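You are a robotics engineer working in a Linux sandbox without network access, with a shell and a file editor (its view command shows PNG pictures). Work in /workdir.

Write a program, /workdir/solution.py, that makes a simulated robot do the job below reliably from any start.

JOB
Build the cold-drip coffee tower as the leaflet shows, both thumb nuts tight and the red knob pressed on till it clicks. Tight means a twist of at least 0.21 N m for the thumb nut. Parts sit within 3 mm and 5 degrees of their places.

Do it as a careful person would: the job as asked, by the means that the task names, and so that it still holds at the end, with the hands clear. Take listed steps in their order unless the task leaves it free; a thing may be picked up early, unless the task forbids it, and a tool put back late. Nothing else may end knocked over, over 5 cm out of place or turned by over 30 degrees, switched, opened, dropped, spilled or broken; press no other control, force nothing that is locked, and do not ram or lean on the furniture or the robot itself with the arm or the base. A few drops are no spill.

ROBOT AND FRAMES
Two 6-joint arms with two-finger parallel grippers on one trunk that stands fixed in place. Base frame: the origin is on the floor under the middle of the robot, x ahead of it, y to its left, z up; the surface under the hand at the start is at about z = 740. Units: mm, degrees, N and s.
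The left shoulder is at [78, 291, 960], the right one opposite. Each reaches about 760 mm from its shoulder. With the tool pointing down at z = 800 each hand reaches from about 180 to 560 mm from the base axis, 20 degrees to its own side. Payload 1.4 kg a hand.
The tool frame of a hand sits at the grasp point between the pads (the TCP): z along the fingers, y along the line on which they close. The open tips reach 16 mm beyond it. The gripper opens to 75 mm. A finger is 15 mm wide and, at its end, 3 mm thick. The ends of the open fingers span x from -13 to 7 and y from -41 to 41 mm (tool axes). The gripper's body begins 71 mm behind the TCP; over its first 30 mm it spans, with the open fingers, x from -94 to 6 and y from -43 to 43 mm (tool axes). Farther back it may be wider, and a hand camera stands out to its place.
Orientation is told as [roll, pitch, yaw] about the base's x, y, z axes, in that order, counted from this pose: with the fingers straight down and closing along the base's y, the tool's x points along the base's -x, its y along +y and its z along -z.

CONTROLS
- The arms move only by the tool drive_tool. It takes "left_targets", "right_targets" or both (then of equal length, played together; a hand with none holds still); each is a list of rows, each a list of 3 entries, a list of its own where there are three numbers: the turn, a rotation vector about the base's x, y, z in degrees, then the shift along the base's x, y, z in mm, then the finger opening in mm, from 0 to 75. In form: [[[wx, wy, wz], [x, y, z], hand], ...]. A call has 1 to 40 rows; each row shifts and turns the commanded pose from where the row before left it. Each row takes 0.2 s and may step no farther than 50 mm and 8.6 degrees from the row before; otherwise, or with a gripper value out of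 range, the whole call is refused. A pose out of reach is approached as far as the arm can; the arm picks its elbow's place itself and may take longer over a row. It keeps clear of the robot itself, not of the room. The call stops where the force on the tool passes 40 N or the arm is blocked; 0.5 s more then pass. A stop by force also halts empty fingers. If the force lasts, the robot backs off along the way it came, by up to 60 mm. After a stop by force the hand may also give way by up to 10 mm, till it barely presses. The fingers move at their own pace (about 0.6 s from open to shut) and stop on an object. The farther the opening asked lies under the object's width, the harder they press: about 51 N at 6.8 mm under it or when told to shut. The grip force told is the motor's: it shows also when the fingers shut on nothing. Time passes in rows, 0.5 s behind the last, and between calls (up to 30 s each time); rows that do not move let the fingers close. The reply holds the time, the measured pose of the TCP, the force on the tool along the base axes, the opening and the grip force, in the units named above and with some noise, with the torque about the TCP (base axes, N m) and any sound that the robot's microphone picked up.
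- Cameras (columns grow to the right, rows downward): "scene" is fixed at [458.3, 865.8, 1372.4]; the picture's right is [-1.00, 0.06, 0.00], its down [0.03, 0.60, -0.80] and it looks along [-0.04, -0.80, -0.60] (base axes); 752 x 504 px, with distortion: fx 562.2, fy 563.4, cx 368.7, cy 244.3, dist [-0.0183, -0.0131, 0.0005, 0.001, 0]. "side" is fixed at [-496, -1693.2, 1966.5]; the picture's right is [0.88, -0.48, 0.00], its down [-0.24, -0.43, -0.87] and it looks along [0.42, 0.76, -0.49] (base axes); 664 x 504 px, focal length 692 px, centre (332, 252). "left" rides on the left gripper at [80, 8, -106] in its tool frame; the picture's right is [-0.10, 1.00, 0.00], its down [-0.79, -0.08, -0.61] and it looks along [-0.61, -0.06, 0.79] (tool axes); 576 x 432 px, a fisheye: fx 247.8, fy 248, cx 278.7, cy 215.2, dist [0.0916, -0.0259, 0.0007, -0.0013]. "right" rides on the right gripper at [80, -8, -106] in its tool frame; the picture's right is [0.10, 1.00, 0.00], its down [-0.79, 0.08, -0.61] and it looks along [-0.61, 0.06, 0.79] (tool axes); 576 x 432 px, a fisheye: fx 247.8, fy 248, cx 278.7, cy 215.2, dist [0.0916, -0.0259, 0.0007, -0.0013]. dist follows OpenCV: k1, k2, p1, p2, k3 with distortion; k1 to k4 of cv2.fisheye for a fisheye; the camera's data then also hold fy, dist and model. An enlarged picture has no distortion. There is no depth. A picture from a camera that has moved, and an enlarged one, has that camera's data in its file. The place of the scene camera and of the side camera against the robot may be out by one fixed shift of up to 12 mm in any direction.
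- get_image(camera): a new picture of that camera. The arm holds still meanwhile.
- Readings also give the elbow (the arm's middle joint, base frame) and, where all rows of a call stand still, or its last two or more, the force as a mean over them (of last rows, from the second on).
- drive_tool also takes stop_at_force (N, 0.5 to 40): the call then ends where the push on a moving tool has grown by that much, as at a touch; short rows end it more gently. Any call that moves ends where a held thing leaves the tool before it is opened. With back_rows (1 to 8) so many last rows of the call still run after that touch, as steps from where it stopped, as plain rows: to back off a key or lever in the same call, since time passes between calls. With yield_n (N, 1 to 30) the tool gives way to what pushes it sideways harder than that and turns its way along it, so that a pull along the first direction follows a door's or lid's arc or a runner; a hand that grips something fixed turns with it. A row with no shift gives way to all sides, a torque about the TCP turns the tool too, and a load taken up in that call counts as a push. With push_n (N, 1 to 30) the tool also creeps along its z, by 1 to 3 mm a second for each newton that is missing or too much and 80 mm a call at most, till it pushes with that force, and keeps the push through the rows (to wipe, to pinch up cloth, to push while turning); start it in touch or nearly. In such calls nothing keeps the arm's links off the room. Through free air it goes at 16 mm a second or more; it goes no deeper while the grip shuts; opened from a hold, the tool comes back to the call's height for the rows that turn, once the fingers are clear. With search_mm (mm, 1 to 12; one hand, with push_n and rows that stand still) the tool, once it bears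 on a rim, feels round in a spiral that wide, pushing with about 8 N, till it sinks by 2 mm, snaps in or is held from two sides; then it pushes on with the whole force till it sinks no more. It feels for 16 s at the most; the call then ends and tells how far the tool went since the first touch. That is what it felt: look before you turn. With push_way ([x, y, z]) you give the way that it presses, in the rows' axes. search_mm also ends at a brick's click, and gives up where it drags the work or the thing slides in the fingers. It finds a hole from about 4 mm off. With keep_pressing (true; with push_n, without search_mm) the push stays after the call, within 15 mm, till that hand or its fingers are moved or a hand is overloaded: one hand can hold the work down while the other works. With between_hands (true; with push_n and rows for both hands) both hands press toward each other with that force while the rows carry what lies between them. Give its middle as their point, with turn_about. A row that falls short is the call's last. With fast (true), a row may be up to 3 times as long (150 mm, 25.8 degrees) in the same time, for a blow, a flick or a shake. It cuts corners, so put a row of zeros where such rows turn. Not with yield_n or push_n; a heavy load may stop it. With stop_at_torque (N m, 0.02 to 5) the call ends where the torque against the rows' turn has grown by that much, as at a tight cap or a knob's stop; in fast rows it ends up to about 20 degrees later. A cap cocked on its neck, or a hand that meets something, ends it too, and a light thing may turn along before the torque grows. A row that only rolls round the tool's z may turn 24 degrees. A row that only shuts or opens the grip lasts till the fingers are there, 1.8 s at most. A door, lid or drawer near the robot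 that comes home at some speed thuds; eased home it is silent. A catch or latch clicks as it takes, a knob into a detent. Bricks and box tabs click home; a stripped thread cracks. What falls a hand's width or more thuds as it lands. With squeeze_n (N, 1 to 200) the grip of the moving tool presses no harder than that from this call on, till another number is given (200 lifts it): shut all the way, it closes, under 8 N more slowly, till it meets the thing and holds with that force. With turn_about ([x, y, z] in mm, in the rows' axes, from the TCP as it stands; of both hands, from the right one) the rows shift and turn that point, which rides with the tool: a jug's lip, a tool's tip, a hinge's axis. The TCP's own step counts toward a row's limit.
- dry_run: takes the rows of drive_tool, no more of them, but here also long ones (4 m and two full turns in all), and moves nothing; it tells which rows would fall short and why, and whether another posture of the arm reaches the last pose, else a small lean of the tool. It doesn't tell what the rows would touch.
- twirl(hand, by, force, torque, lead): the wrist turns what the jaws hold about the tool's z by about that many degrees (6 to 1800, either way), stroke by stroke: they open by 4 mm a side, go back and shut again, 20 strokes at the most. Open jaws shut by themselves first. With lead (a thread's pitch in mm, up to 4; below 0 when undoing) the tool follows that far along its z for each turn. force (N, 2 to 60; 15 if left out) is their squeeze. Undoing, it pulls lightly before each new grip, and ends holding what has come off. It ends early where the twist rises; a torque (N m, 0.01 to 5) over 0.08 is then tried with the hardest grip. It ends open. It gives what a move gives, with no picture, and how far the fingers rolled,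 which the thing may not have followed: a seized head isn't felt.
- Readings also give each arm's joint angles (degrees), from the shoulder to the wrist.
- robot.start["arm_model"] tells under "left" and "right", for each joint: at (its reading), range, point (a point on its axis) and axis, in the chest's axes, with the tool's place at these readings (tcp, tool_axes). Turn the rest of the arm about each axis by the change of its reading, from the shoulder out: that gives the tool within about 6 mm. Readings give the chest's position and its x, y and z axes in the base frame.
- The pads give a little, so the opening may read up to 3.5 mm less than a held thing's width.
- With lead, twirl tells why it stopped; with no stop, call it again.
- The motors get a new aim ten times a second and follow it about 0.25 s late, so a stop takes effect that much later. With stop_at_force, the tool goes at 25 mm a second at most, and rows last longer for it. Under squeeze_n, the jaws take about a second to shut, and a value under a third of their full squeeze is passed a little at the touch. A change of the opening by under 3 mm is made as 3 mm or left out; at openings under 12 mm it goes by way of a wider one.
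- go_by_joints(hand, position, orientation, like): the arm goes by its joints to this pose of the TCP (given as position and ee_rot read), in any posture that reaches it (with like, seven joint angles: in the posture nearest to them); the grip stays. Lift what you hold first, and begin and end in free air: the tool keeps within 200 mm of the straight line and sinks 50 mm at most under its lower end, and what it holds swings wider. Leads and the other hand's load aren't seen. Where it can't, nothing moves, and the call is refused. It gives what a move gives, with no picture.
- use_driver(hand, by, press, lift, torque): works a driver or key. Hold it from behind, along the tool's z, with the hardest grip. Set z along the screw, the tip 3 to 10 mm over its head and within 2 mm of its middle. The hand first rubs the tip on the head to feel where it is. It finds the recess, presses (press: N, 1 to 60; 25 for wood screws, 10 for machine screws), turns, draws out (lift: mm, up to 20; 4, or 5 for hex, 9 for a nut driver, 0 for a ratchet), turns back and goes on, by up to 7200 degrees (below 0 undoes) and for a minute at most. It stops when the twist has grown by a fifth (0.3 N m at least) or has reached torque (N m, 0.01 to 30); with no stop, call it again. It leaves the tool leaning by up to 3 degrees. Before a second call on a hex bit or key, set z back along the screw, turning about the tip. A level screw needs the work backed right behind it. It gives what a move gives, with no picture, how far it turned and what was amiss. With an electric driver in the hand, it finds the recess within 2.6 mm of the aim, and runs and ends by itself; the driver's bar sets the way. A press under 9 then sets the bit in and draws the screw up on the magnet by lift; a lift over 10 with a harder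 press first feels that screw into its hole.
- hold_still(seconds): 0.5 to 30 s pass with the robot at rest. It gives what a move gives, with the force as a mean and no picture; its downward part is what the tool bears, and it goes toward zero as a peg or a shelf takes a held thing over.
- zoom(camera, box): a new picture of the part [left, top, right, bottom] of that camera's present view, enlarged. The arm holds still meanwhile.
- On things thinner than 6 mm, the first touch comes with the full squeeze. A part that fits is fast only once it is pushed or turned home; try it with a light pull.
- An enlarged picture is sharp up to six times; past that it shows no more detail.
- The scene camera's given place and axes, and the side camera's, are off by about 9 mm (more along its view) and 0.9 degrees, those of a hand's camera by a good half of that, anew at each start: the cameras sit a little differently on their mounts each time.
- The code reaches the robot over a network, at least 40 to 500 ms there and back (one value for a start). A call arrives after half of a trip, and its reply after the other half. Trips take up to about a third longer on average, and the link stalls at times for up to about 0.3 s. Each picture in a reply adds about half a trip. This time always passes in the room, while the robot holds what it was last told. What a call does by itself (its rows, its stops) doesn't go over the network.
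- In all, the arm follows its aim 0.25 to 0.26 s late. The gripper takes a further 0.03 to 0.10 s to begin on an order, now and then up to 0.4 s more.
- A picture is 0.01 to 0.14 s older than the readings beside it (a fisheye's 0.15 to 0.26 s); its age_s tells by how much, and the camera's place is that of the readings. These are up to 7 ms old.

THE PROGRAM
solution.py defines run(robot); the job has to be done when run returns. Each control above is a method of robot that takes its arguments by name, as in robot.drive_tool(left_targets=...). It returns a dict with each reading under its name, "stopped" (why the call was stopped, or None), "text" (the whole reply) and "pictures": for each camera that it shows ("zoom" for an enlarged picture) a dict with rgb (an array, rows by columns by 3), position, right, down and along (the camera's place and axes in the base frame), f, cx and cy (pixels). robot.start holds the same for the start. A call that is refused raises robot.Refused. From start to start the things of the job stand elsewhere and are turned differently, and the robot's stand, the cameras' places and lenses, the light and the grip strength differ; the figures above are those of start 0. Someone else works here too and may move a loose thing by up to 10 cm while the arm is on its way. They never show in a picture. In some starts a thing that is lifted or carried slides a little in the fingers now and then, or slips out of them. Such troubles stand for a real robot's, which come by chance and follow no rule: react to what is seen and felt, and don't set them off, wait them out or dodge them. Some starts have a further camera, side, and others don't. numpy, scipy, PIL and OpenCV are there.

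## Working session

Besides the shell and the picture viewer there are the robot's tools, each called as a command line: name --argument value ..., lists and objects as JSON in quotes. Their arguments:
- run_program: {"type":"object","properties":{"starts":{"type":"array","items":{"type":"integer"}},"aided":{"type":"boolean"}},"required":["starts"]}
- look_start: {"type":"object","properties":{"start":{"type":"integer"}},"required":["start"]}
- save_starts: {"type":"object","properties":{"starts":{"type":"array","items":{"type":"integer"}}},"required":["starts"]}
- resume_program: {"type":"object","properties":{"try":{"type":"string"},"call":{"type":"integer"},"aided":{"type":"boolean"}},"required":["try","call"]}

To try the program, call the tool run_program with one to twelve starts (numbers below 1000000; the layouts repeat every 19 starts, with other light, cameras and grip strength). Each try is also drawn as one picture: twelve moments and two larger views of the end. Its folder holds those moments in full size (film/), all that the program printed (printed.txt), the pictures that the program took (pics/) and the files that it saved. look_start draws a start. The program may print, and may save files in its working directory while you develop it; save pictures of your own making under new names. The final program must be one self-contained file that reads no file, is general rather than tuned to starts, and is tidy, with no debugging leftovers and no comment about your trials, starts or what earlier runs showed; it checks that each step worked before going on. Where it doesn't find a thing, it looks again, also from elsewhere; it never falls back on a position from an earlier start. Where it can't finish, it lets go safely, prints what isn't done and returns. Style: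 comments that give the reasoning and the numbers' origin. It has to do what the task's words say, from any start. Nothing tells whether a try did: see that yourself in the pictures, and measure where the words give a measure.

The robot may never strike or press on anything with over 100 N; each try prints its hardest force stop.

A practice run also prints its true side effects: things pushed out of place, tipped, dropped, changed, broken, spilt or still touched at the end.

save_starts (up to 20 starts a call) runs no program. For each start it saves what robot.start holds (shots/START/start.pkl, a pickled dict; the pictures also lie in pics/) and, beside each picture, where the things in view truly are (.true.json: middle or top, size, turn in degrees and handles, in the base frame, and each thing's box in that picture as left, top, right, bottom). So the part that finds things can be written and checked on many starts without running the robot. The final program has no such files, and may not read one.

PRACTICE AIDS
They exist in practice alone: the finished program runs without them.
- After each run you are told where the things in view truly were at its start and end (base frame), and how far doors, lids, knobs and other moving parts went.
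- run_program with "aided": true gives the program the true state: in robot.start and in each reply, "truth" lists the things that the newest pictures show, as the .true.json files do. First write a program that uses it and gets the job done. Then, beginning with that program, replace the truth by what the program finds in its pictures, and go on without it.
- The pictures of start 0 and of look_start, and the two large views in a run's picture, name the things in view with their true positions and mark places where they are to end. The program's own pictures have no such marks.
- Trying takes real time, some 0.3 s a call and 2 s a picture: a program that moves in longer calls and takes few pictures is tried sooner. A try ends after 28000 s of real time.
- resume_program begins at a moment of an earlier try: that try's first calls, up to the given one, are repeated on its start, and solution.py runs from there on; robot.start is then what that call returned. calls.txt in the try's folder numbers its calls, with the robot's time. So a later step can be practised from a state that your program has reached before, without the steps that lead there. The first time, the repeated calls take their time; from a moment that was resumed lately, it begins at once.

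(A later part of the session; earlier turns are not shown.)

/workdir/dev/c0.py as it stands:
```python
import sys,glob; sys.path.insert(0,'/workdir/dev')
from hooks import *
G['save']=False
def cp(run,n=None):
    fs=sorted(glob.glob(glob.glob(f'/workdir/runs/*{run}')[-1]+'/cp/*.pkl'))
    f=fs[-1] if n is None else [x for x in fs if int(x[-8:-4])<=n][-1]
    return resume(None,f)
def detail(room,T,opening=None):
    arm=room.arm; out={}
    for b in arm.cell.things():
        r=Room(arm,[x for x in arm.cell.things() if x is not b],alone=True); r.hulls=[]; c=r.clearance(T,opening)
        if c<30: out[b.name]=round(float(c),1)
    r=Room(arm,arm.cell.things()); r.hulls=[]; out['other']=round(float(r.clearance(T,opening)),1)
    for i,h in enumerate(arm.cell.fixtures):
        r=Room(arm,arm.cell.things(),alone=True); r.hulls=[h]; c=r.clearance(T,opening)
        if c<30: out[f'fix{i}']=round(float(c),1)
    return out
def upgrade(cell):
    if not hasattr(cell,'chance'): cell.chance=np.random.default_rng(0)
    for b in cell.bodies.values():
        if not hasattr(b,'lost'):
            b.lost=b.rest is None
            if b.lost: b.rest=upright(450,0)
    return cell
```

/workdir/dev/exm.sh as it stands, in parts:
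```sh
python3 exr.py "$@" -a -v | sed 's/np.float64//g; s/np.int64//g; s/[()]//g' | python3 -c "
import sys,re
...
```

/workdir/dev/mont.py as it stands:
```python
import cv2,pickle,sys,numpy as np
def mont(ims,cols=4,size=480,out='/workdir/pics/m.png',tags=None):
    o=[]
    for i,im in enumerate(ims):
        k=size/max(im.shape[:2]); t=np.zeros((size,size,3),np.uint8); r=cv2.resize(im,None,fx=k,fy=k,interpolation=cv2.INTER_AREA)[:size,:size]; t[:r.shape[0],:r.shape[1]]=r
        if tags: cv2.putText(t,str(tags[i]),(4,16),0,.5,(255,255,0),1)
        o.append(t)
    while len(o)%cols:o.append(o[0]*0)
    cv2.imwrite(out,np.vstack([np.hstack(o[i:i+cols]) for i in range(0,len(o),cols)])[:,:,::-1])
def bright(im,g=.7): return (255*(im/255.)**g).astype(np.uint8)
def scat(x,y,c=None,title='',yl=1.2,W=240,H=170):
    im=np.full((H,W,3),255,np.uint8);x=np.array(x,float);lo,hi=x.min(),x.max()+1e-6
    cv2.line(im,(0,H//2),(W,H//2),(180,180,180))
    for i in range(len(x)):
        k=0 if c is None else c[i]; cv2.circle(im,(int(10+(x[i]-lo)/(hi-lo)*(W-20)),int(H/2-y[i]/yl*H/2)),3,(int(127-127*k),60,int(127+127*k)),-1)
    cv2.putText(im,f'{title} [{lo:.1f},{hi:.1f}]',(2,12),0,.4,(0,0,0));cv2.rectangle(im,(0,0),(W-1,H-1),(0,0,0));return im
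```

run_program --starts '[60,61,62,63,64,65,66,67,200,201,202,203]' --aided true

```text
start 60: the program ran to its end; ended at 990 s after 392 calls; force stops 0; side effects: none; picture: runs/046_start60/film.png
truly, at the start (base frame, mm): dripper base middle [457.0, -13.0, 852.0], turned -141.0 degrees; long spacer middle [538.0, 344.0, 800.0], turned -85.0 degrees; short spacer middle [548.0, 244.0, 785.0], turned -85.0 degrees; walnut shelf middle [429.0, 206.0, 746.0], turned -89.0 degrees; long spacer middle [543.0, 294.0, 800.0], turned -85.0 degrees; short spacer middle [553.0, 194.0, 785.0], turned -85.0 degrees; walnut shelf middle [328.0, 181.0, 746.0], turned -78.0 degrees; coffee carafe middle [661.0, -36.0, 777.0], turned 98.0 degrees; filter cup middle [286.0, -162.0, 773.0], turned 16.0 degrees; mesh filter middle [410.0, -328.0, 754.0], turned 124.0 degrees; shower disc middle [446.0, -227.0, 748.0], turned -89.0 degrees; seat collar middle [498.0, -476.0, 748.0], turned 137.0 degrees; water reservoir middle [505.0, -371.0, 779.0], turned -70.0 degrees; valve rod middle [557.0, 145.0, 799.0], turned -85.0 degrees; reservoir lid middle [337.0, -427.0, 748.0], turned -134.0 degrees; thumb nut middle [283.0, 19.0, 747.0], turned -13.0 degrees
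truly, at the end (base frame, mm): dripper base middle [457.0, -13.0, 852.0], turned -141.0 degrees; long spacer middle [538.0, 344.0, 800.0], turned -85.0 degrees; short spacer middle [548.0, 244.0, 785.0], turned -85.0 degrees; walnut shelf middle [429.0, 206.0, 746.0], turned -89.0 degrees; long spacer middle [543.0, 294.0, 800.0], turned -85.0 degrees; short spacer middle [553.0, 194.0, 785.0], turned -85.0 degrees; walnut shelf middle [337.0, 116.0, 746.0], turned -60.0 degrees; coffee carafe middle [668.0, -37.0, 777.0], turned 103.0 degrees; filter cup middle [339.0, -97.0, 773.0], turned 120.0 degrees; mesh filter middle [410.0, -328.0, 754.0], turned 124.0 degrees; shower disc middle [446.0, -227.0, 748.0], turned -89.0 degrees; seat collar middle [271.0, 59.0, 748.0], turned -133.0 degrees; water reservoir middle [335.0, -259.0, 779.0], turned -106.0 degrees; valve rod middle [557.0, 145.0, 799.0], turned -85.0 degrees; reservoir lid middle [337.0, -427.0, 748.0], turned -134.0 degrees; thumb nut middle [283.0, 19.0, 747.0], turned -13.0 degrees

start 61: the program ran to its end; ended at 517 s after 235 calls; force stops 0; side effects: none; picture: runs/046_start61/film.png
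truly, at the start (base frame, mm): dripper base middle [358.0, 4.0, 852.0], turned 1.0 degrees; long spacer middle [567.0, 247.0, 800.0], turned -95.0 degrees; short spacer middle [557.0, 147.0, 785.0], turned -95.0 degrees; walnut shelf middle [467.0, 232.0, 746.0], turned -86.0 degrees; long spacer middle [562.0, 197.0, 800.0], turned -95.0 degrees; short spacer middle [553.0, 97.0, 785.0], turned -95.0 degrees; walnut shelf middle [378.0, 160.0, 746.0], turned -92.0 degrees; coffee carafe middle [524.0, -50.0, 777.0], turned 125.0 degrees; filter cup middle [527.0, -322.0, 773.0], turned -176.0 degrees; mesh filter middle [506.0, -208.0, 754.0], turned -150.0 degrees; shower disc middle [273.0, -305.0, 748.0], turned 152.0 degrees; seat collar middle [379.0, -455.0, 748.0], turned 61.0 degrees; water reservoir middle [430.0, -342.0, 779.0], turned 136.0 degrees; valve rod middle [548.0, 48.0, 799.0], turned -95.0 degrees; reservoir lid middle [316.0, -105.0, 748.0], turned -98.0 degrees; thumb nut middle [243.0, 326.0, 747.0], turned 110.0 degrees
truly, at the end (base frame, mm): dripper base middle [358.0, 4.0, 852.0], turned 1.0 degrees; long spacer middle [567.0, 247.0, 800.0], turned -95.0 degrees; short spacer middle [557.0, 147.0, 785.0], turned -95.0 degrees; walnut shelf middle [468.0, 233.0, 746.0], turned -85.0 degrees; long spacer middle [562.0, 197.0, 800.0], turned -95.0 degrees; short spacer middle [421.0, -197.0, 775.0], turned 170.0 degrees; walnut shelf middle [409.0, 222.0, 746.0], turned 97.0 degrees; coffee carafe middle [420.0, -120.0, 777.0], turned -135.0 degrees; filter cup middle [527.0, -322.0, 773.0], turned -176.0 degrees; mesh filter middle [506.0, -208.0, 754.0], turned -150.0 degrees; shower disc middle [283.0, 119.0, 748.0], turned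 104.0 degrees; seat collar middle [379.0, -455.0, 748.0], turned 61.0 degrees; water reservoir middle [363.0, -313.0, 779.0], turned 136.0 degrees; valve rod middle [548.0, 48.0, 799.0], turned -95.0 degrees; reservoir lid middle [316.0, -105.0, 748.0], turned -98.0 degrees; thumb nut middle [243.0, 326.0, 747.0], turned 110.0 degrees

start 62: the program ran to its end; ended at 307 s after 148 calls; force stops 0; side effects: none; picture: runs/046_start62/film.png
truly, at the start (base frame, mm): dripper base middle [289.0, 97.0, 852.0], turned 11.0 degrees; long spacer middle [496.0, 446.0, 800.0], turned -90.0 degrees; short spacer middle [497.0, 346.0, 785.0], turned -90.0 degrees; walnut shelf middle [365.0, 295.0, 746.0], turned 77.0 degrees; long spacer middle [496.0, 396.0, 800.0], turned -90.0 degrees; short spacer middle [497.0, 296.0, 785.0], turned -90.0 degrees; walnut shelf middle [221.0, 375.0, 746.0], turned -98.0 degrees; coffee carafe middle [513.0, 155.0, 777.0], turned -93.0 degrees; filter cup middle [452.0, 39.0, 773.0], turned -12.0 degrees; mesh filter middle [502.0, -146.0, 754.0], turned -83.0 degrees; shower disc middle [376.0, -167.0, 748.0], turned 131.0 degrees; seat collar middle [241.0, -203.0, 748.0], turned 4.0 degrees; water reservoir middle [497.0, -336.0, 779.0], turned -177.0 degrees; valve rod middle [497.0, 246.0, 799.0], turned -90.0 degrees; reservoir lid middle [238.0, 235.0, 748.0], turned 13.0 degrees; thumb nut middle [586.0, 175.0, 747.0], turned 147.0 degrees
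truly, at the end (base frame, mm): dripper base middle [289.0, 97.0, 852.0], turned 11.0 degrees; long spacer middle [586.0, 204.0, 748.0], turned -116.0 degrees; short spacer middle [497.0, 346.0, 785.0], turned -90.0 degrees; walnut shelf middle [365.0, 295.0, 746.0], turned 77.0 degrees; long spacer middle [496.0, 396.0, 800.0], turned -90.0 degrees; short spacer middle [497.0, 296.0, 785.0], turned -90.0 degrees; walnut shelf middle [221.0, 375.0, 746.0], turned -98.0 degrees; coffee carafe middle [456.0, 101.0, 777.0], turned -107.0 degrees; filter cup middle [416.0, -42.0, 773.0], turned -149.0 degrees; mesh filter middle [502.0, -146.0, 754.0], turned -83.0 degrees; shower disc middle [376.0, -167.0, 748.0], turned 131.0 degrees; seat collar middle [241.0, -203.0, 748.0], turned 4.0 degrees; water reservoir middle [497.0, -336.0, 779.0], turned -177.0 degrees; valve rod middle [497.0, 246.0, 799.0], turned -90.0 degrees; reservoir lid middle [238.0, 235.0, 748.0], turned 13.0 degrees; thumb nut middle [417.0, 180.0, 747.0], turned 88.0 degrees

start 63: the program ran to its end; ended at 716 s after 362 calls; force stops 0; side effects: none; picture: runs/046_start63/film.png
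truly, at the start (base frame, mm): dripper base middle [361.0, -28.0, 852.0], turned 6.0 degrees; long spacer middle [582.0, 280.0, 800.0], turned -79.0 degrees; short spacer middle [601.0, 182.0, 785.0], turned -79.0 degrees; walnut shelf middle [481.0, 293.0, 746.0], turned 89.0 degrees; long spacer middle [591.0, 231.0, 800.0], turned -79.0 degrees; short spacer middle [611.0, 133.0, 785.0], turned -79.0 degrees; walnut shelf middle [293.0, 190.0, 746.0], turned 116.0 degrees; coffee carafe middle [487.0, -140.0, 777.0], turned -90.0 degrees; filter cup middle [492.0, -239.0, 773.0], turned -84.0 degrees; mesh filter middle [473.0, 136.0, 754.0], turned -79.0 degrees; shower disc middle [406.0, -217.0, 748.0], turned -97.0 degrees; seat collar middle [371.0, -328.0, 748.0], turned -24.0 degrees; water reservoir middle [403.0, -421.0, 779.0], turned -43.0 degrees; valve rod middle [620.0, 84.0, 799.0], turned -79.0 degrees; reservoir lid middle [274.0, -198.0, 748.0], turned -26.0 degrees; thumb nut middle [521.0, 436.0, 747.0], turned 74.0 degrees
truly, at the end (base frame, mm): dripper base middle [361.0, -28.0, 852.0], turned 6.0 degrees; long spacer middle [417.0, -111.0, 790.0], turned -129.0 degrees; short spacer middle [601.0, 182.0, 785.0], turned -79.0 degrees; walnut shelf middle [490.0, 299.0, 746.0], turned 92.0 degrees; long spacer middle [389.0, 72.0, 790.0], turned 137.0 degrees; short spacer middle [411.0, 188.0, 775.0], turned 100.0 degrees; walnut shelf middle [349.0, 227.0, 746.0], turned -118.0 degrees; coffee carafe middle [487.0, -140.0, 777.0], turned -90.0 degrees; filter cup middle [492.0, -239.0, 773.0], turned -84.0 degrees; mesh filter middle [472.0, 136.0, 754.0], turned -79.0 degrees; shower disc middle [406.0, -217.0, 748.0], turned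 -97.0 degrees; seat collar middle [371.0, -328.0, 748.0], turned -24.0 degrees; water reservoir middle [513.0, 33.0, 779.0], turned -73.0 degrees; valve rod middle [620.0, 84.0, 799.0], turned -79.0 degrees; reservoir lid middle [270.0, -198.0, 748.0], turned -25.0 degrees; thumb nut middle [521.0, 436.0, 747.0], turned 74.0 degrees

start 64: the program ran to its end; ended at 548 s after 253 calls; force stops 0; side effects: none; picture: runs/046_start64/film.png
truly, at the start (base frame, mm): dripper base middle [558.0, 95.0, 852.0], turned -1.0 degrees; long spacer middle [524.0, 399.0, 800.0], turned -96.0 degrees; short spacer middle [514.0, 300.0, 785.0], turned -96.0 degrees; walnut shelf middle [706.0, 288.0, 746.0], turned -103.0 degrees; long spacer middle [519.0, 349.0, 800.0], turned -96.0 degrees; short spacer middle [509.0, 250.0, 785.0], turned -96.0 degrees; walnut shelf middle [414.0, 398.0, 746.0], turned -98.0 degrees; coffee carafe middle [458.0, -199.0, 777.0], turned 45.0 degrees; filter cup middle [517.0, -96.0, 773.0], turned 153.0 degrees; mesh filter middle [514.0, 1.0, 754.0], turned 4.0 degrees; shower disc middle [354.0, 72.0, 748.0], turned 120.0 degrees; seat collar middle [414.0, -325.0, 748.0], turned 96.0 degrees; water reservoir middle [558.0, -193.0, 779.0], turned 4.0 degrees; valve rod middle [504.0, 200.0, 799.0], turned -96.0 degrees; reservoir lid middle [360.0, -211.0, 748.0], turned -32.0 degrees; thumb nut middle [303.0, 330.0, 747.0], turned -19.0 degrees
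truly, at the end (base frame, mm): dripper base middle [558.0, 95.0, 852.0], turned -1.0 degrees; long spacer middle [524.0, 399.0, 800.0], turned -95.0 degrees; short spacer middle [462.0, -114.0, 748.0], turned 54.0 degrees; walnut shelf middle [706.0, 288.0, 746.0], turned -103.0 degrees; long spacer middle [519.0, 350.0, 800.0], turned -95.0 degrees; short spacer middle [509.0, 250.0, 785.0], turned -95.0 degrees; walnut shelf middle [419.0, 395.0, 746.0], turned -92.0 degrees; coffee carafe middle [457.0, -207.0, 777.0], turned 49.0 degrees; filter cup middle [317.0, 211.0, 773.0], turned -11.0 degrees; mesh filter middle [514.0, 1.0, 754.0], turned 4.0 degrees; shower disc middle [350.0, 74.0, 748.0], turned 121.0 degrees; seat collar middle [414.0, -325.0, 748.0], turned 96.0 degrees; water reservoir middle [346.0, -104.0, 779.0], turned -175.0 degrees; valve rod middle [504.0, 200.0, 799.0], turned -93.0 degrees; reservoir lid middle [359.0, -211.0, 748.0], turned -31.0 degrees; thumb nut middle [391.0, 262.0, 747.0], turned -52.0 degrees

start 65: the program ran to its end; ended at 360 s after 180 calls; force stops 0; side effects: cd long1 is still touched; picture: runs/046_start65/film.png
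truly, at the start (base frame, mm): dripper base middle [307.0, -106.0, 852.0], turned -3.0 degrees; long spacer middle [553.0, 189.0, 800.0], turned -75.0 degrees; short spacer middle [578.0, 92.0, 785.0], turned -75.0 degrees; walnut shelf middle [383.0, 245.0, 746.0], turned 105.0 degrees; long spacer middle [566.0, 141.0, 800.0], turned -75.0 degrees; short spacer middle [591.0, 44.0, 785.0], turned -75.0 degrees; walnut shelf middle [277.0, 180.0, 746.0], turned -81.0 degrees; coffee carafe middle [480.0, -401.0, 777.0], turned -71.0 degrees; filter cup middle [345.0, -239.0, 773.0], turned 84.0 degrees; mesh filter middle [466.0, -8.0, 754.0], turned 154.0 degrees; shower disc middle [456.0, -308.0, 748.0], turned -94.0 degrees; seat collar middle [351.0, -334.0, 748.0], turned -138.0 degrees; water reservoir middle [460.0, -169.0, 779.0], turned -45.0 degrees; valve rod middle [604.0, -4.0, 799.0], turned -75.0 degrees; reservoir lid middle [337.0, 42.0, 748.0], turned -145.0 degrees; thumb nut middle [192.0, 188.0, 747.0], turned -165.0 degrees
truly, at the end (base frame, mm): dripper base middle [307.0, -106.0, 852.0], turned -3.0 degrees; long spacer middle [553.0, 189.0, 800.0], turned -75.0 degrees; short spacer middle [578.0, 92.0, 785.0], turned -75.0 degrees; walnut shelf middle [434.0, 134.0, 746.0], turned 92.0 degrees; long spacer middle [484.0, 76.0, 843.0], turned -150.0 degrees; short spacer middle [591.0, 44.0, 785.0], turned -75.0 degrees; walnut shelf middle [277.0, 180.0, 746.0], turned -81.0 degrees; coffee carafe middle [480.0, -401.0, 777.0], turned -71.0 degrees; filter cup middle [345.0, -239.0, 773.0], turned 84.0 degrees; mesh filter middle [466.0, -8.0, 754.0], turned 154.0 degrees; shower disc middle [456.0, -308.0, 748.0], turned -94.0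 degrees; seat collar middle [351.0, -334.0, 748.0], turned -138.0 degrees; water reservoir middle [460.0, -169.0, 779.0], turned -45.0 degrees; valve rod middle [604.0, -5.0, 799.0], turned -75.0 degrees; reservoir lid middle [338.0, 43.0, 748.0], turned -144.0 degrees; thumb nut middle [449.0, -87.0, 747.0], turned -146.0 degrees

start 66: the program ran to its end; ended at 189 s after 93 calls; force stops 0; side effects: none; picture: runs/046_start66/film.png
truly, at the start (base frame, mm): dripper base middle [447.0, -75.0, 852.0], turned -91.0 degrees; long spacer middle [528.0, 277.0, 800.0], turned -87.0 degrees; short spacer middle [534.0, 177.0, 785.0], turned -87.0 degrees; walnut shelf middle [437.0, 162.0, 746.0], turned -92.0 degrees; long spacer middle [531.0, 227.0, 800.0], turned -87.0 degrees; short spacer middle [537.0, 127.0, 785.0], turned -87.0 degrees; walnut shelf middle [269.0, -86.0, 746.0], turned -98.0 degrees; coffee carafe middle [572.0, -33.0, 777.0], turned -139.0 degrees; filter cup middle [507.0, -256.0, 773.0], turned 114.0 degrees; mesh filter middle [347.0, -414.0, 754.0], turned -16.0 degrees; shower disc middle [447.0, -370.0, 748.0], turned -87.0 degrees; seat collar middle [413.0, -506.0, 748.0], turned 99.0 degrees; water reservoir middle [541.0, -444.0, 779.0], turned 164.0 degrees; valve rod middle [540.0, 77.0, 799.0], turned -87.0 degrees; reservoir lid middle [365.0, -221.0, 748.0], turned -119.0 degrees; thumb nut middle [667.0, -57.0, 747.0], turned -91.0 degrees
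truly, at the end (base frame, mm): dripper base middle [447.0, -75.0, 852.0], turned -91.0 degrees; long spacer middle [528.0, 277.0, 800.0], turned -87.0 degrees; short spacer middle [534.0, 177.0, 785.0], turned -87.0 degrees; walnut shelf middle [437.0, 162.0, 746.0], turned -92.0 degrees; long spacer middle [531.0, 227.0, 800.0], turned -87.0 degrees; short spacer middle [537.0, 127.0, 785.0], turned -87.0 degrees; walnut shelf middle [269.0, -86.0, 746.0], turned -98.0 degrees; coffee carafe middle [572.0, -33.0, 777.0], turned -139.0 degrees; filter cup middle [507.0, -256.0, 773.0], turned 114.0 degrees; mesh filter middle [357.0, -363.0, 754.0], turned -17.0 degrees; shower disc middle [447.0, -370.0, 748.0], turned -87.0 degrees; seat collar middle [413.0, -506.0, 748.0], turned 99.0 degrees; water reservoir middle [541.0, -444.0, 779.0], turned 164.0 degrees; valve rod middle [540.0, 77.0, 799.0], turned -87.0 degrees; reservoir lid middle [365.0, -221.0, 748.0], turned -119.0 degrees; thumb nut middle [667.0, -57.0, 747.0], turned -91.0 degrees

start 67: the program ran to its end; ended at 722 s after 279 calls; force stops 0; side effects: cd mesh on the floor; picture: runs/046_start67/film.png
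truly, at the start (base frame, mm): dripper base middle [370.0, 101.0, 852.0], turned -78.0 degrees; long spacer middle [539.0, 449.0, 800.0], turned -90.0 degrees; short spacer middle [540.0, 349.0, 785.0], turned -90.0 degrees; walnut shelf middle [449.0, 339.0, 746.0], turned -84.0 degrees; long spacer middle [540.0, 399.0, 800.0], turned -90.0 degrees; short spacer middle [541.0, 299.0, 785.0], turned -90.0 degrees; walnut shelf middle [335.0, 333.0, 746.0], turned -115.0 degrees; coffee carafe middle [549.0, 39.0, 777.0], turned -107.0 degrees; filter cup middle [530.0, 178.0, 773.0], turned 0.0 degrees; mesh filter middle [367.0, -320.0, 754.0], turned 64.0 degrees; shower disc middle [324.0, -67.0, 748.0], turned -115.0 degrees; seat collar middle [475.0, -82.0, 748.0], turned -43.0 degrees; water reservoir middle [508.0, -237.0, 779.0], turned -82.0 degrees; valve rod middle [541.0, 249.0, 799.0], turned -90.0 degrees; reservoir lid middle [365.0, -213.0, 748.0], turned 52.0 degrees; thumb nut middle [467.0, 516.0, 747.0], turned -89.0 degrees
truly, at the end (base frame, mm): dripper base middle [370.0, 101.0, 852.0], turned -78.0 degrees; long spacer middle [539.0, 449.0, 800.0], turned -90.0 degrees; short spacer middle [418.0, -116.0, 775.0], turned -104.0 degrees; walnut shelf middle [449.0, 339.0, 746.0], turned -84.0 degrees; long spacer middle [540.0, 399.0, 800.0], turned -90.0 degrees; short spacer middle [541.0, 299.0, 785.0], turned -90.0 degrees; walnut shelf middle [335.0, 333.0, 746.0], turned -115.0 degrees; coffee carafe middle [507.0, 107.0, 777.0], turned -110.0 degrees; filter cup middle [530.0, 178.0, 773.0], turned 0.0 degrees; mesh filter middle [148.0, 126.0, 59.0], turned -89.0 degrees; shower disc middle [324.0, -67.0, 748.0], turned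 -115.0 degrees; seat collar middle [475.0, -82.0, 748.0], turned -43.0 degrees; water reservoir middle [508.0, -237.0, 779.0], turned -82.0 degrees; valve rod middle [541.0, 249.0, 799.0], turned -90.0 degrees; reservoir lid middle [365.0, -213.0, 748.0], turned 52.0 degrees; thumb nut middle [467.0, 516.0, 747.0], turned -89.0 degrees

start 200: the program ran to its end; ended at 1010 s after 354 calls; force stops 0; side effects: none; picture: runs/046_start200/film.png
truly, at the start (base frame, mm): dripper base middle [370.0, 101.0, 852.0], turned -78.0 degrees; long spacer middle [539.0, 449.0, 800.0], turned -90.0 degrees; short spacer middle [540.0, 349.0, 785.0], turned -90.0 degrees; walnut shelf middle [449.0, 339.0, 746.0], turned -84.0 degrees; long spacer middle [540.0, 399.0, 800.0], turned -90.0 degrees; short spacer middle [541.0, 299.0, 785.0], turned -90.0 degrees; walnut shelf middle [335.0, 333.0, 746.0], turned -115.0 degrees; coffee carafe middle [549.0, 39.0, 777.0], turned -107.0 degrees; filter cup middle [530.0, 178.0, 773.0], turned 0.0 degrees; mesh filter middle [367.0, -320.0, 754.0], turned 64.0 degrees; shower disc middle [324.0, -67.0, 748.0], turned -115.0 degrees; seat collar middle [475.0, -82.0, 748.0], turned -43.0 degrees; water reservoir middle [508.0, -237.0, 779.0], turned -82.0 degrees; valve rod middle [541.0, 249.0, 799.0], turned -90.0 degrees; reservoir lid middle [365.0, -213.0, 748.0], turned 52.0 degrees; thumb nut middle [467.0, 516.0, 747.0], turned -89.0 degrees
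truly, at the end (base frame, mm): dripper base middle [370.0, 101.0, 852.0], turned -78.0 degrees; long spacer middle [539.0, 449.0, 800.0], turned -90.0 degrees; short spacer middle [540.0, 349.0, 785.0], turned -90.0 degrees; walnut shelf middle [449.0, 339.0, 746.0], turned -84.0 degrees; long spacer middle [540.0, 399.0, 800.0], turned -90.0 degrees; short spacer middle [541.0, 299.0, 785.0], turned -90.0 degrees; walnut shelf middle [335.0, 333.0, 746.0], turned -115.0 degrees; coffee carafe middle [436.0, -138.0, 777.0], turned -130.0 degrees; filter cup middle [530.0, 178.0, 773.0], turned 0.0 degrees; mesh filter middle [475.0, 122.0, 754.0], turned 118.0 degrees; shower disc middle [337.0, -384.0, 748.0], turned -91.0 degrees; seat collar middle [562.0, -138.0, 748.0], turned -143.0 degrees; water reservoir middle [508.0, -237.0, 779.0], turned -82.0 degrees; valve rod middle [541.0, 249.0, 799.0], turned -90.0 degrees; reservoir lid middle [581.0, -50.0, 768.0], turned -179.0 degrees; thumb nut middle [467.0, 516.0, 747.0], turned -89.0 degrees

start 201: the program ran to its end; ended at 832 s after 330 calls; force stops 0; side effects: none; picture: runs/046_start201/film.png
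truly, at the start (base frame, mm): dripper base middle [446.0, 27.0, 852.0], turned 154.0 degrees; long spacer middle [595.0, 324.0, 800.0], turned -78.0 degrees; short spacer middle [615.0, 226.0, 785.0], turned -78.0 degrees; walnut shelf middle [475.0, 241.0, 746.0], turned 108.0 degrees; long spacer middle [605.0, 275.0, 800.0], turned -78.0 degrees; short spacer middle [625.0, 177.0, 785.0], turned -78.0 degrees; walnut shelf middle [274.0, 198.0, 746.0], turned -103.0 degrees; coffee carafe middle [644.0, 31.0, 777.0], turned 110.0 degrees; filter cup middle [549.0, -247.0, 773.0], turned -85.0 degrees; mesh filter middle [268.0, -16.0, 754.0], turned 29.0 degrees; shower disc middle [516.0, -139.0, 748.0], turned -93.0 degrees; seat collar middle [327.0, -305.0, 748.0], turned -101.0 degrees; water reservoir middle [514.0, -332.0, 779.0], turned 157.0 degrees; valve rod middle [635.0, 128.0, 799.0], turned -78.0 degrees; reservoir lid middle [437.0, -232.0, 748.0], turned -101.0 degrees; thumb nut middle [249.0, 345.0, 747.0], turned -43.0 degrees
truly, at the end (base frame, mm): dripper base middle [446.0, 27.0, 852.0], turned 154.0 degrees; long spacer middle [595.0, 324.0, 800.0], turned -78.0 degrees; short spacer middle [615.0, 226.0, 785.0], turned -78.0 degrees; walnut shelf middle [475.0, 241.0, 746.0], turned 108.0 degrees; long spacer middle [605.0, 275.0, 800.0], turned -78.0 degrees; short spacer middle [625.0, 177.0, 785.0], turned -78.0 degrees; walnut shelf middle [274.0, 198.0, 746.0], turned -103.0 degrees; coffee carafe middle [422.0, -104.0, 777.0], turned 137.0 degrees; filter cup middle [550.0, -249.0, 773.0], turned -84.0 degrees; mesh filter middle [460.0, 545.0, 754.0], turned 60.0 degrees; shower disc middle [512.0, -142.0, 748.0], turned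 -93.0 degrees; seat collar middle [389.0, 191.0, 748.0], turned 157.0 degrees; water reservoir middle [514.0, -332.0, 779.0], turned 157.0 degrees; valve rod middle [635.0, 128.0, 799.0], turned -78.0 degrees; reservoir lid middle [289.0, -88.0, 748.0], turned -180.0 degrees; thumb nut middle [249.0, 345.0, 747.0], turned -43.0 degrees

start 202: the program ran to its end; ended at 466 s after 219 calls; force stops 0; side effects: none; picture: runs/046_start202/film.png
truly, at the start (base frame, mm): dripper base middle [580.0, -5.0, 852.0], turned -175.0 degrees; long spacer middle [542.0, 353.0, 800.0], turned -84.0 degrees; short spacer middle [552.0, 253.0, 785.0], turned -84.0 degrees; walnut shelf middle [447.0, 229.0, 746.0], turned -90.0 degrees; long spacer middle [547.0, 303.0, 800.0], turned -84.0 degrees; short spacer middle [558.0, 204.0, 785.0], turned -84.0 degrees; walnut shelf middle [344.0, 163.0, 746.0], turned 83.0 degrees; coffee carafe middle [507.0, -116.0, 777.0], turned 13.0 degrees; filter cup middle [388.0, -146.0, 773.0], turned 153.0 degrees; mesh filter middle [331.0, -441.0, 754.0], turned -19.0 degrees; shower disc middle [312.0, -48.0, 748.0], turned -161.0 degrees; seat collar middle [422.0, -246.0, 748.0], turned 74.0 degrees; water reservoir middle [314.0, -259.0, 779.0], turned -163.0 degrees; valve rod middle [563.0, 154.0, 799.0], turned -84.0 degrees; reservoir lid middle [401.0, 19.0, 748.0], turned -67.0 degrees; thumb nut middle [310.0, 327.0, 747.0], turned -176.0 degrees
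truly, at the end (base frame, mm): dripper base middle [580.0, -5.0, 852.0], turned -175.0 degrees; long spacer middle [542.0, 353.0, 800.0], turned -84.0 degrees; short spacer middle [552.0, 253.0, 785.0], turned -84.0 degrees; walnut shelf middle [447.0, 229.0, 746.0], turned -90.0 degrees; long spacer middle [547.0, 303.0, 800.0], turned -84.0 degrees; short spacer middle [558.0, 204.0, 785.0], turned -84.0 degrees; walnut shelf middle [344.0, 163.0, 746.0], turned 83.0 degrees; coffee carafe middle [467.0, -261.0, 777.0], turned 174.0 degrees; filter cup middle [375.0, -221.0, 773.0], turned 170.0 degrees; mesh filter middle [469.0, 10.0, 754.0], turned 71.0 degrees; shower disc middle [312.0, -48.0, 748.0], turned -161.0 degrees; seat collar middle [449.0, -132.0, 748.0], turned -86.0 degrees; water reservoir middle [314.0, -259.0, 779.0], turned -163.0 degrees; valve rod middle [563.0, 154.0, 799.0], turned -84.0 degrees; reservoir lid middle [407.0, -44.0, 748.0], turned -56.0 degrees; thumb nut middle [428.0, 98.0, 747.0], turned 31.0 degrees

start 203: the program ran to its end; ended at 1265 s after 402 calls; force stops 0; side effects: none; picture: runs/046_start203/film.png
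truly, at the start (base frame, mm): dripper base middle [527.0, 103.0, 852.0], turned 21.0 degrees; long spacer middle [495.0, 426.0, 800.0], turned -83.0 degrees; short spacer middle [508.0, 327.0, 785.0], turned -83.0 degrees; walnut shelf middle [695.0, 198.0, 746.0], turned -84.0 degrees; long spacer middle [501.0, 377.0, 800.0], turned -83.0 degrees; short spacer middle [514.0, 277.0, 785.0], turned -83.0 degrees; walnut shelf middle [297.0, 288.0, 746.0], turned -100.0 degrees; coffee carafe middle [291.0, 48.0, 777.0], turned -54.0 degrees; filter cup middle [511.0, -83.0, 773.0], turned 129.0 degrees; mesh filter middle [395.0, -39.0, 754.0], turned -158.0 degrees; shower disc middle [370.0, -126.0, 748.0], turned 113.0 degrees; seat collar middle [443.0, -246.0, 748.0], turned 1.0 degrees; water reservoir middle [333.0, -377.0, 779.0], turned -178.0 degrees; valve rod middle [520.0, 228.0, 799.0], turned -83.0 degrees; reservoir lid middle [328.0, 140.0, 748.0], turned -159.0 degrees; thumb nut middle [377.0, 397.0, 747.0], turned 85.0 degrees
truly, at the end (base frame, mm): dripper base middle [527.0, 103.0, 852.0], turned 21.0 degrees; long spacer middle [495.0, 426.0, 800.0], turned -83.0 degrees; short spacer middle [508.0, 327.0, 785.0], turned -83.0 degrees; walnut shelf middle [695.0, 198.0, 746.0], turned -84.0 degrees; long spacer middle [501.0, 377.0, 800.0], turned -83.0 degrees; short spacer middle [514.0, 277.0, 785.0], turned -83.0 degrees; walnut shelf middle [296.0, 288.0, 746.0], turned -100.0 degrees; coffee carafe middle [450.0, -96.0, 767.0], turned 32.0 degrees; filter cup middle [513.0, -82.0, 773.0], turned 131.0 degrees; mesh filter middle [395.0, -39.0, 754.0], turned -158.0 degrees; shower disc middle [370.0, -125.0, 748.0], turned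 114.0 degrees; seat collar middle [436.0, -197.0, 748.0], turned 81.0 degrees; water reservoir middle [333.0, -377.0, 779.0], turned -178.0 degrees; valve rod middle [520.0, 228.0, 799.0], turned -83.0 degrees; reservoir lid middle [396.0, 257.0, 748.0], turned 134.0 degrees; thumb nut middle [414.0, 177.0, 747.0], turned 90.0 degrees
```

```bash
cd /workdir; cp dev/sol_v1.py solution.py; for s in 60 61 62 63 64 65 66 67 200 201 202 203; do echo "== $s"; grep -E "dropping|TROUBLE|DONE| found|Traceback|Error|pick up|meeting" runs/046_start$s/printed.txt | sed 's/np.float64//g; s/Grip(\(tilt=[-0-9]*\).*turn=[A-Za-z0-9]*)/\1/' | cut -c1-115; done
```

```text
== 60
== 61
== 62
== 63
== 64
== 65
== 66
== 67
== 200
== 201
== 202
== 203
```

```bash
cd /workdir; ls runs/046_start60; cat dev/lg.sh; head -c 600 runs/046_start60/printed.txt
```

```text
calls.txt
cp
film
film.png
log.txt
pics
printed.txt
solution.py
v
#!/bin/bash
# lg.sh RUN [grep-pattern]
cat $(ls -d /workdir/runs/*$1 | tail -1)/log.txt | sed -E 's/np\.(float|int)64//g; s/Grip\(tilt=//; s/, pad=[^)]*\), width=[0-9]+, offset=\(0, 0\), turn=None\)//; s/ +/ /g; s/\[ /[/g; s/([0-9]\.[0-9]{2})[0-9]+/\1/g; s/ t[0-9]+ r([0-9]+)\]/ r\1]/' | grep -E "${2:-.}" | cut -c1-${W:-170}
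```

```bash
cd /workdir; for s in 60 61 62 63 64 65 66 67 200 201 202 203; do echo "== $s"; W=100 dev/lg.sh 046_start$s "dropping|TROUBLE|DONE|\] found|Traceback|Error" | sed -E 's/ r[0-9]+\]/]/; s/\.[0-9]+//g; s/truth.*//' | tr '\n' ';' | sed 's/;\(\[[0-9]*\] dropping\)/\n\1/g'; echo; done
```

```text
== 60
[51] dropping nut 2 [359 -20 816] 11 6;[60] found nut 2 [322 -2 746] 180 ;[71] TROUBLE nut 2 the nut slipped out of the fingers ;[77] found nut 2 [329 0 747 ] 179 ;[110] DONE nut 2 [483 -139 747. ] 
[121] dropping reservoir [543 -29 866] 4 13;[131] found reservoir [589 -18 772] 58 ;[167] DONE reservoir [339 -260 779. ] 
[178] dropping shelf 2 [467 219 911] 9 4;[189] found shelf 2 [468 223 755] 15 ;[204] DONE shelf 2 [340 119 746] 
[217] dropping collar [333 48 921] 13 12;[279] TROUBLE collar test limit ;[349] TROUBLE collar test limit ;[349] TROUBLE collar GIVEN UP 
[362] dropping cup [403 -110 892] 11 19;[371] found cup [349 -48 768] 70 ;[392] DONE cup [343 -95 773. ] ;
== 61
[46] TROUBLE reservoir drop the reservoir is not where it was ;[52] found reservoir [362 -314 779] 0 ;[52] DONE reservoir [362 -314 779] 
[65] dropping carafe [374 79 858] 13 5;[76] found carafe [499 103 768] 90 ;[115] DONE carafe [418 -121 777. ] 
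[128] dropping disc [418 84 822] 1 16;[136] found disc [410 82 758] 25 ;[153] DONE disc [281 117 748 ] 
[164] dropping shelf 1 [410 230 893] 12 27;[172] found shelf 1 [409 221 746] 0 ;[172] DONE shelf 1 [409 221 746] 
[187] dropping short 1 [368 272 847] 7 4;[195] found short 1 [309 283 749] 90 ;[235] DONE short 1 [420 -198 775. ] ;
== 62
[53] dropping cup [334 51. 945] 6 1;[73] found cup [322 -45 769] 68 ;[93] DONE cup [422 -42 773. ] 
[104] dropping long 2 [536 226 899 ] 8 4;[112] found long 2 [590 202 748] 91 ;[148] TROUBLE long 2 the long is out of reach ;[148] TROUBLE long 2 the long is out of reach ;[148] TROUBLE long 2 GIVEN UP ;
== 63
[51] dropping shelf 1 [482 206 803] 9 0;[59] found shelf 1 [483 201 758] 6 ;[82] DONE shelf 1 [356 221 746. ] 
[96] dropping short 1 [443 190 939] 11 14;[110] found short 1 [491 269 762] 75 ;[132] DONE short 1 [421 180 775. ] 
[146] dropping long 2 [455 244 900] 10 17;[156] found long 2 [483 277 761] 90 ;[198] DONE long 2 [420 -119 790. ] 
[212] dropping long 1 [403 294 849] 2 9;[221] found long 1 [449 342 749] 89 ;[250] TROUBLE long 1 the long slipped out of the fingers ;[256] found long 1 [288 -169 748] 90 ;[297] DONE long 1 [398 60 790. ] 
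[308] dropping reservoir [321 -110 870] 9 12;[317] found reservoir [357 -159 768] 90 ;[362] DONE reservoir [520 20 779. ] ;
== 64
[53] dropping short 2 [454 191 939] 4 18;[63] found short 2 [448 30 749] 90 ;[100] DONE short 2 [425 -116 775. ] ;[105] TROUBLE nut 1 drop the nut is not where it was ;[112] found nut 1 [413 224 747] 0 ;[112] DONE nut 1 [413 224 747] 
[123] dropping nut 2 [360 332 907] 12 14;[131] found nut 2 [389 263 747] 0 ;[131] DONE nut 2 [389 263 747] 
[144] dropping cup [502 19 920] 6 21;[153] found cup [441 79 768] 90 ;[174] TROUBLE cup the cup does not stand where it was put ;[180] found cup [316 212 773] 0 ;[180] DONE cup [316 212 773] 
[192] dropping reservoir [453 161 972] 10 19;[201] found reservoir [333 131 768] 90 ;[221] TROUBLE reservoir the reservoir does not stand where it was put ;[228] found reservoir [402 -159 772] 57 ;[253] DONE reservoir [342 -104 779. ] ;
== 65
[54] dropping shelf 2 [344 68 897] 11 53;[64] found shelf 2 [367 72 756] 24 ;[83] DONE shelf 2 [421 141 746. ] 
[95] dropping nut 2 [384 85 827] 14 9;[103] found nut 2 [369 49 747] 180 ;[141] DONE nut 2 [439 -83 747. ] 
[154] dropping long 1 [384 197 969] 11 4;[163] found long 1 [316 210 755] 82 ;[177] TROUBLE long 1 the right arm finds no way ;[180] TROUBLE long 1 the right arm finds no way ;[180] TROUBLE long 1 GIVEN UP ;
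== 66
[46] TROUBLE mesh drop the mesh is not where it was ;[52] found mesh [364 -363 753] 0 ;[52] DONE mesh [364 -363 753] 
[66] dropping knob [407 146 872] 7 8;[93] found knob [249 175 753] 90 ;[93] TROUBLE knob the knob is out of reach ;[93] TROUBLE knob the knob is out of reach ;[93] TROUBLE knob GIVEN UP ;
== 67
[50] dropping mesh [329. 42 929] 8 3;[101] TROUBLE mesh test limit ;[148] TROUBLE mesh test limit ;[148] TROUBLE mesh GIVEN UP ;[153] TROUBLE carafe drop the carafe is not where it was ;[161] found carafe [515 103 776] 0 ;[161] DONE carafe [515 103 776] 
[176] dropping knob [319 96 942] 4 5;[185] found knob [284 89 747] 180 ;[220] DONE knob [462 199 747. ] 
[234] dropping short 2 [389 328 894] 6 17;[242] found short 2 [393 280 748] 91 ;[279] DONE short 2 [422 -119 775. ] ;[279] TROUBLE nut 1 drop no plan ;
== 200
[51] dropping mesh [455 -184 896] 68 194;[59] found mesh [438 -86 753] 179 ;[93] DONE mesh [480 119 753] 
[104] dropping collar [380 -144 958] 78 150;[133] found collar [566. -141 748] 0 ;[133] DONE collar [566. -141 748] 
[143] dropping disc [336 -264 960] 76 278;[153] found disc [336 -386 748] 0 ;[153] DONE disc [336 -386 748] 
[166] dropping carafe [418 -146 968 ] 85 158;[177] found carafe [359 -158 767] 90 ;[201] DONE carafe [442 -142 777. ] 
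[213] dropping lid [422 -51 919] 68 67;[287] TROUBLE lid test limit ;[354] TROUBLE lid test limit ;[354] TROUBLE lid GIVEN UP ;
== 201
[50] dropping mesh [399 229 961] 62 44;[120] TROUBLE mesh test limit ;[185] TROUBLE mesh test limit ;[185] TROUBLE mesh GIVEN UP 
[195] dropping collar [368 -66 905] 67 65;[204] found collar [432 -36 759] 156 ;[239] DONE collar [385 197 748 ] 
[253] dropping carafe [330 -84 943] 113 73;[274] found carafe [486 -191 767] 90 ;[291] DONE carafe [421 -97 777. ] 
[305] dropping lid [360 -102 875] 76 105;[313] found lid [287 -82 748 ] 0 ;[313] DONE lid [287 -82 748 ] 
[322] dropping knob [343 -276 965] 66 276;[330] found knob [368 -290 747. ] 0 ;[330] DONE knob [368 -290 747. ] ;
== 202
[51] dropping mesh [414 73 969 ] 59 63;[60] found mesh [463 11 753] 0 ;[60] DONE mesh [463 11 753] 
[71] dropping nut 1 [402 112 904] 64 46;[79] found nut 1 [419 59 747] 180 ;[113] DONE nut 1 [420 100 747. ] 
[125] dropping collar [427 -86. 881] 71 70;[133] found collar [443 -130 748] 0 ;[133] DONE collar [443 -130 748] 
[143] dropping lid [393 -65 927] 61 103;[151] found lid [291 -95 757] 24 ;[171] DONE lid [401 -41 748 ] 
[186] dropping carafe [375 -215 892] 85 212;[200] found carafe [418 -316 768] 91 ;[219] DONE carafe [463 -258 777. ] ;
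== 203
[55] dropping nut 1 [346 -283 852] 74 344;[82] found nut 1 [566 -364 754] 90 ;[119] DONE nut 1 [420 179 747. ] 
[132] dropping knob [468 -189 850] 63 211;[141] found knob [421 -204 752] 84 ;[165] TROUBLE knob the fingers did not close well on the knob ;[194] DONE knob [400 59 747. ] 
[206] dropping carafe [431 -167 855] 66 212;[283] TROUBLE carafe test limit ;[320] TROUBLE carafe test limit ;[320] TROUBLE carafe GIVEN UP 
[332] dropping lid [396 105 883] 68 37;[346] found lid [335 245 757] 22 ;[365] DONE lid [402 259 748 ] 
[375] dropping collar [341 -219 903] 77 274;[384] found collar [348 -169 753] 14 ;[402] DONE collar [441 -199 748 ] ;
```

```bash
cd /workdir; W=150 dev/lg.sh 046_start60 | awk -F'[][ ]' '$2>=217 && $2<=280' | grep -E "sighting|TROUBLE|found" | head -12; cat dev/sv.py; ls runs/046_start60/cp | grep -E "02[1-4]"
```

```text
[222 r495] sighting collar [274.45 60.7 740. ] 0 0.45
[226 r514] sighting collar [399.37 -10.84 786. ] 90 0.26
[234 r540] sighting collar [451.45 -5.3 758. ] 0 0.21
[239 r562] sighting collar [376.17 -15.8 786. ] 90 0.2
[246 r585] sighting collar [391.63 22.89 768. ] 90 0.28
[253 r619] sighting collar [419.34 -71.15 768. ] 90 0.24
[271 r678] sighting collar [727.69 -42.8 768. ] 90 0.23
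[279 r693] sighting collar [608.26 -319.5 768. ] 90 0.22
[279 r693] TROUBLE collar test limit truth [([271.0, 59.0, 748.0], -133.0, 0)] base [([457.0, -13.0, 852.0], -141.0, 0)]
#!/usr/bin/env python3
"""sv.py RUN n1 n2 ... | a-b : montage of overlay views"""
import sys,glob; sys.path.insert(0,'/workdir/dev')
from mont import *
run=glob.glob(f'/workdir/runs/*{sys.argv[1]}')[-1]; ns=[]
for a in sys.argv[2:]:
    ns+=list(range(int(a.split('-')[0]),int(a.split('-')[1])+1)) if '-' in a else [int(a)]
ims=[cv2.imread(f'{run}/v/{n:03d}.jpg') for n in ns]; ims=[i[:,:,::-1] for i in ims if i is not None]
cols=min(len(ims),3 if len(ims)<=6 else 4); mont(ims,cols=cols,size=576 if cols<=3 else 440)
0219.pkl
0222.seek
0226.examine
0231.examine
0234.seek
0239.examine
0243.examine
0246.seek
```

```bash
cd /workdir/dev; python3 ex.py 046_start60:226 | sed 's/np.float64//g; s/np.int64//g' | cut -c1-150 | head -20; W=150 ./lg.sh 046_start60 | awk -F'[][ ]' '$2>=222 && $2<=226' | head -20
```

```text
046_start60:226 collar [274.45  60.7  748.5 ] [([271.0, 59.0, 748.0], 0)]
examine collar [274.45  59.2  740.  ] 0 [((0.92), (525), (1.0), (0.8)), ((0.52), (509), (1.0), (0.7))]
examine collar [274.45  59.2  757.  ] 180 [((0.48), (469), (1.0), (2.6)), ((0.26), (456), (1.0), (3.9))]
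examine collar [275.45  57.41 768.  ] 90 [((0.35), (571), (1.0), (1.7)), ((0.16), (471), (1.0), (2.6))]
examine collar [274.58  64.3  744.97] 15 [((0.58), (545), (1.0), (2.8)), ((0.4), (518), (1.0), (2.7))]
examine collar [273.07  62.94 763.41] 165 [((0.56), (453), (1.0), (2.5)), ((0.24), (471), (1.0), (3.1))]
examine collar [269.25  62.45 749.6 ] 30 [((0.33), (553), (1.0), (4.4)), ((0.17), (483), (1.0), (3.8))]
examine collar [269.44  68.37 768.22] 150 [((0.3), (484), (1.0), (1.2)), ((0.16), (484), (1.0), (3.4))]
examine collar [278.53  60.91 754.85] 45 [((0.28), (551), (1.0), (3.5)), ((0.19), (528), (1.0), (3.6))]
examine collar [274.45  62.2  740.  ] 0 [((0.92), (528), (1.0), (1.0)), ((0.52), (507), (1.0), (0.5))]
examine collar [275.44  61.16 768.  ] 90 [((0.17), (512), (1.0), (3.1)), ((0.23), (554), (1.0), (2.7))]
examine collar [307.81  73.84 771.11] 135 [((0.14), (465), (1.0), (3.7)), ((0.49), (412), (1.0), (2.6))]
examine collar [280.07  81.25 771.11] 135 [((0.26), (475), (1.0), (3.0)), ((0.61), (434), (1.0), (0.9))]
examine collar [281.51  59.66 754.85] 45 [((0.24), (520), (1.0), (4.2)), ((0.29), (274), (1.0), (2.7))]
  -> False [274.43  61.11 748.53] 0 6.2
[222 r495] sighting collar [274.45 60.7 740. ] 0 0.45
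[226 r513] examine collar [274.45 59.2 740. ] 0 [((0.92), (525), (1.0), (0.8)), ((0.51), (509), (1.0), (0.7))]
[226 r513] examine collar [274.45 59.2 757. ] 180 [((0.48), (469), (1.0), (2.6)), ((0.24), (456), (1.0), (3.8))]
[226 r513] examine collar [275.45 57.41 768. ] 90 [((0.35), (571), (1.0), (1.7)), ((0.16), (471), (1.0), (2.6))]
[226 r514] examine collar [274.58 64.3 744.97] 15 [((0.58), (545), (1.0), (2.8)), ((0.4), (518), (1.0), (2.7))]
[226 r514] examine collar [273.07 62.94 763.41] 165 [((0.56), (453), (1.0), (2.5)), ((0.24), (471), (1.0), (3.1))]
[226 r514] examine collar [269.25 62.45 749.6 ] 30 [((0.33), (553), (1.0), (4.4)), ((0.17), (483), (1.0), (3.8))]
[226 r514] examine collar [269.44 68.37 768.22] 150 [((0.3), (484), (1.0), (1.2)), ((0.16), (484), (1.0), (3.4))]
[226 r514] examine collar [278.53 60.91 754.85] 45 [((0.28), (551), (1.0), (3.5)), ((0.19), (528), (1.0), (3.6))]
[226 r514] examine collar [274.45 62.2 740. ] 0 [((0.92), (528), (1.0), (1.0)), ((0.52), (507), (1.0), (0.5))]
[226 r514] examine collar [275.44 61.16 768. ] 90 [((0.17), (512), (1.0), (3.1)), ((0.23), (554), (1.0), (2.7))]
[226 r514] examine collar [307.81 73.84 771.11] 135 [((0.14), (465), (1.0), (3.7)), ((0.49), (412), (1.0), (2.6))]
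[226 r514] examine collar [280.07 81.25 771.11] 135 [((0.26), (475), (1.0), (3.0)), ((0.61), (434), (1.0), (0.9))]
[226 r514] examine collar [281.51 59.66 754.85] 45 [((0.24), (520), (1.0), (4.2)), ((0.29), (274), (1.0), (2.7))]
[226 r514] v 79 L collar ok q0.92 s1.0 n528 d[-0.3 -2.7 0.8] [-0.3 0.2 -0. ]
[226 r514] v 80 L collar BAD q0.52 s0.5 n510 d[-0.4 1.2 -0.2] [0.2 0.1 -0. ]
[226 r514] sighting collar [399.37 -10.84 786. ] 90 0.26
```

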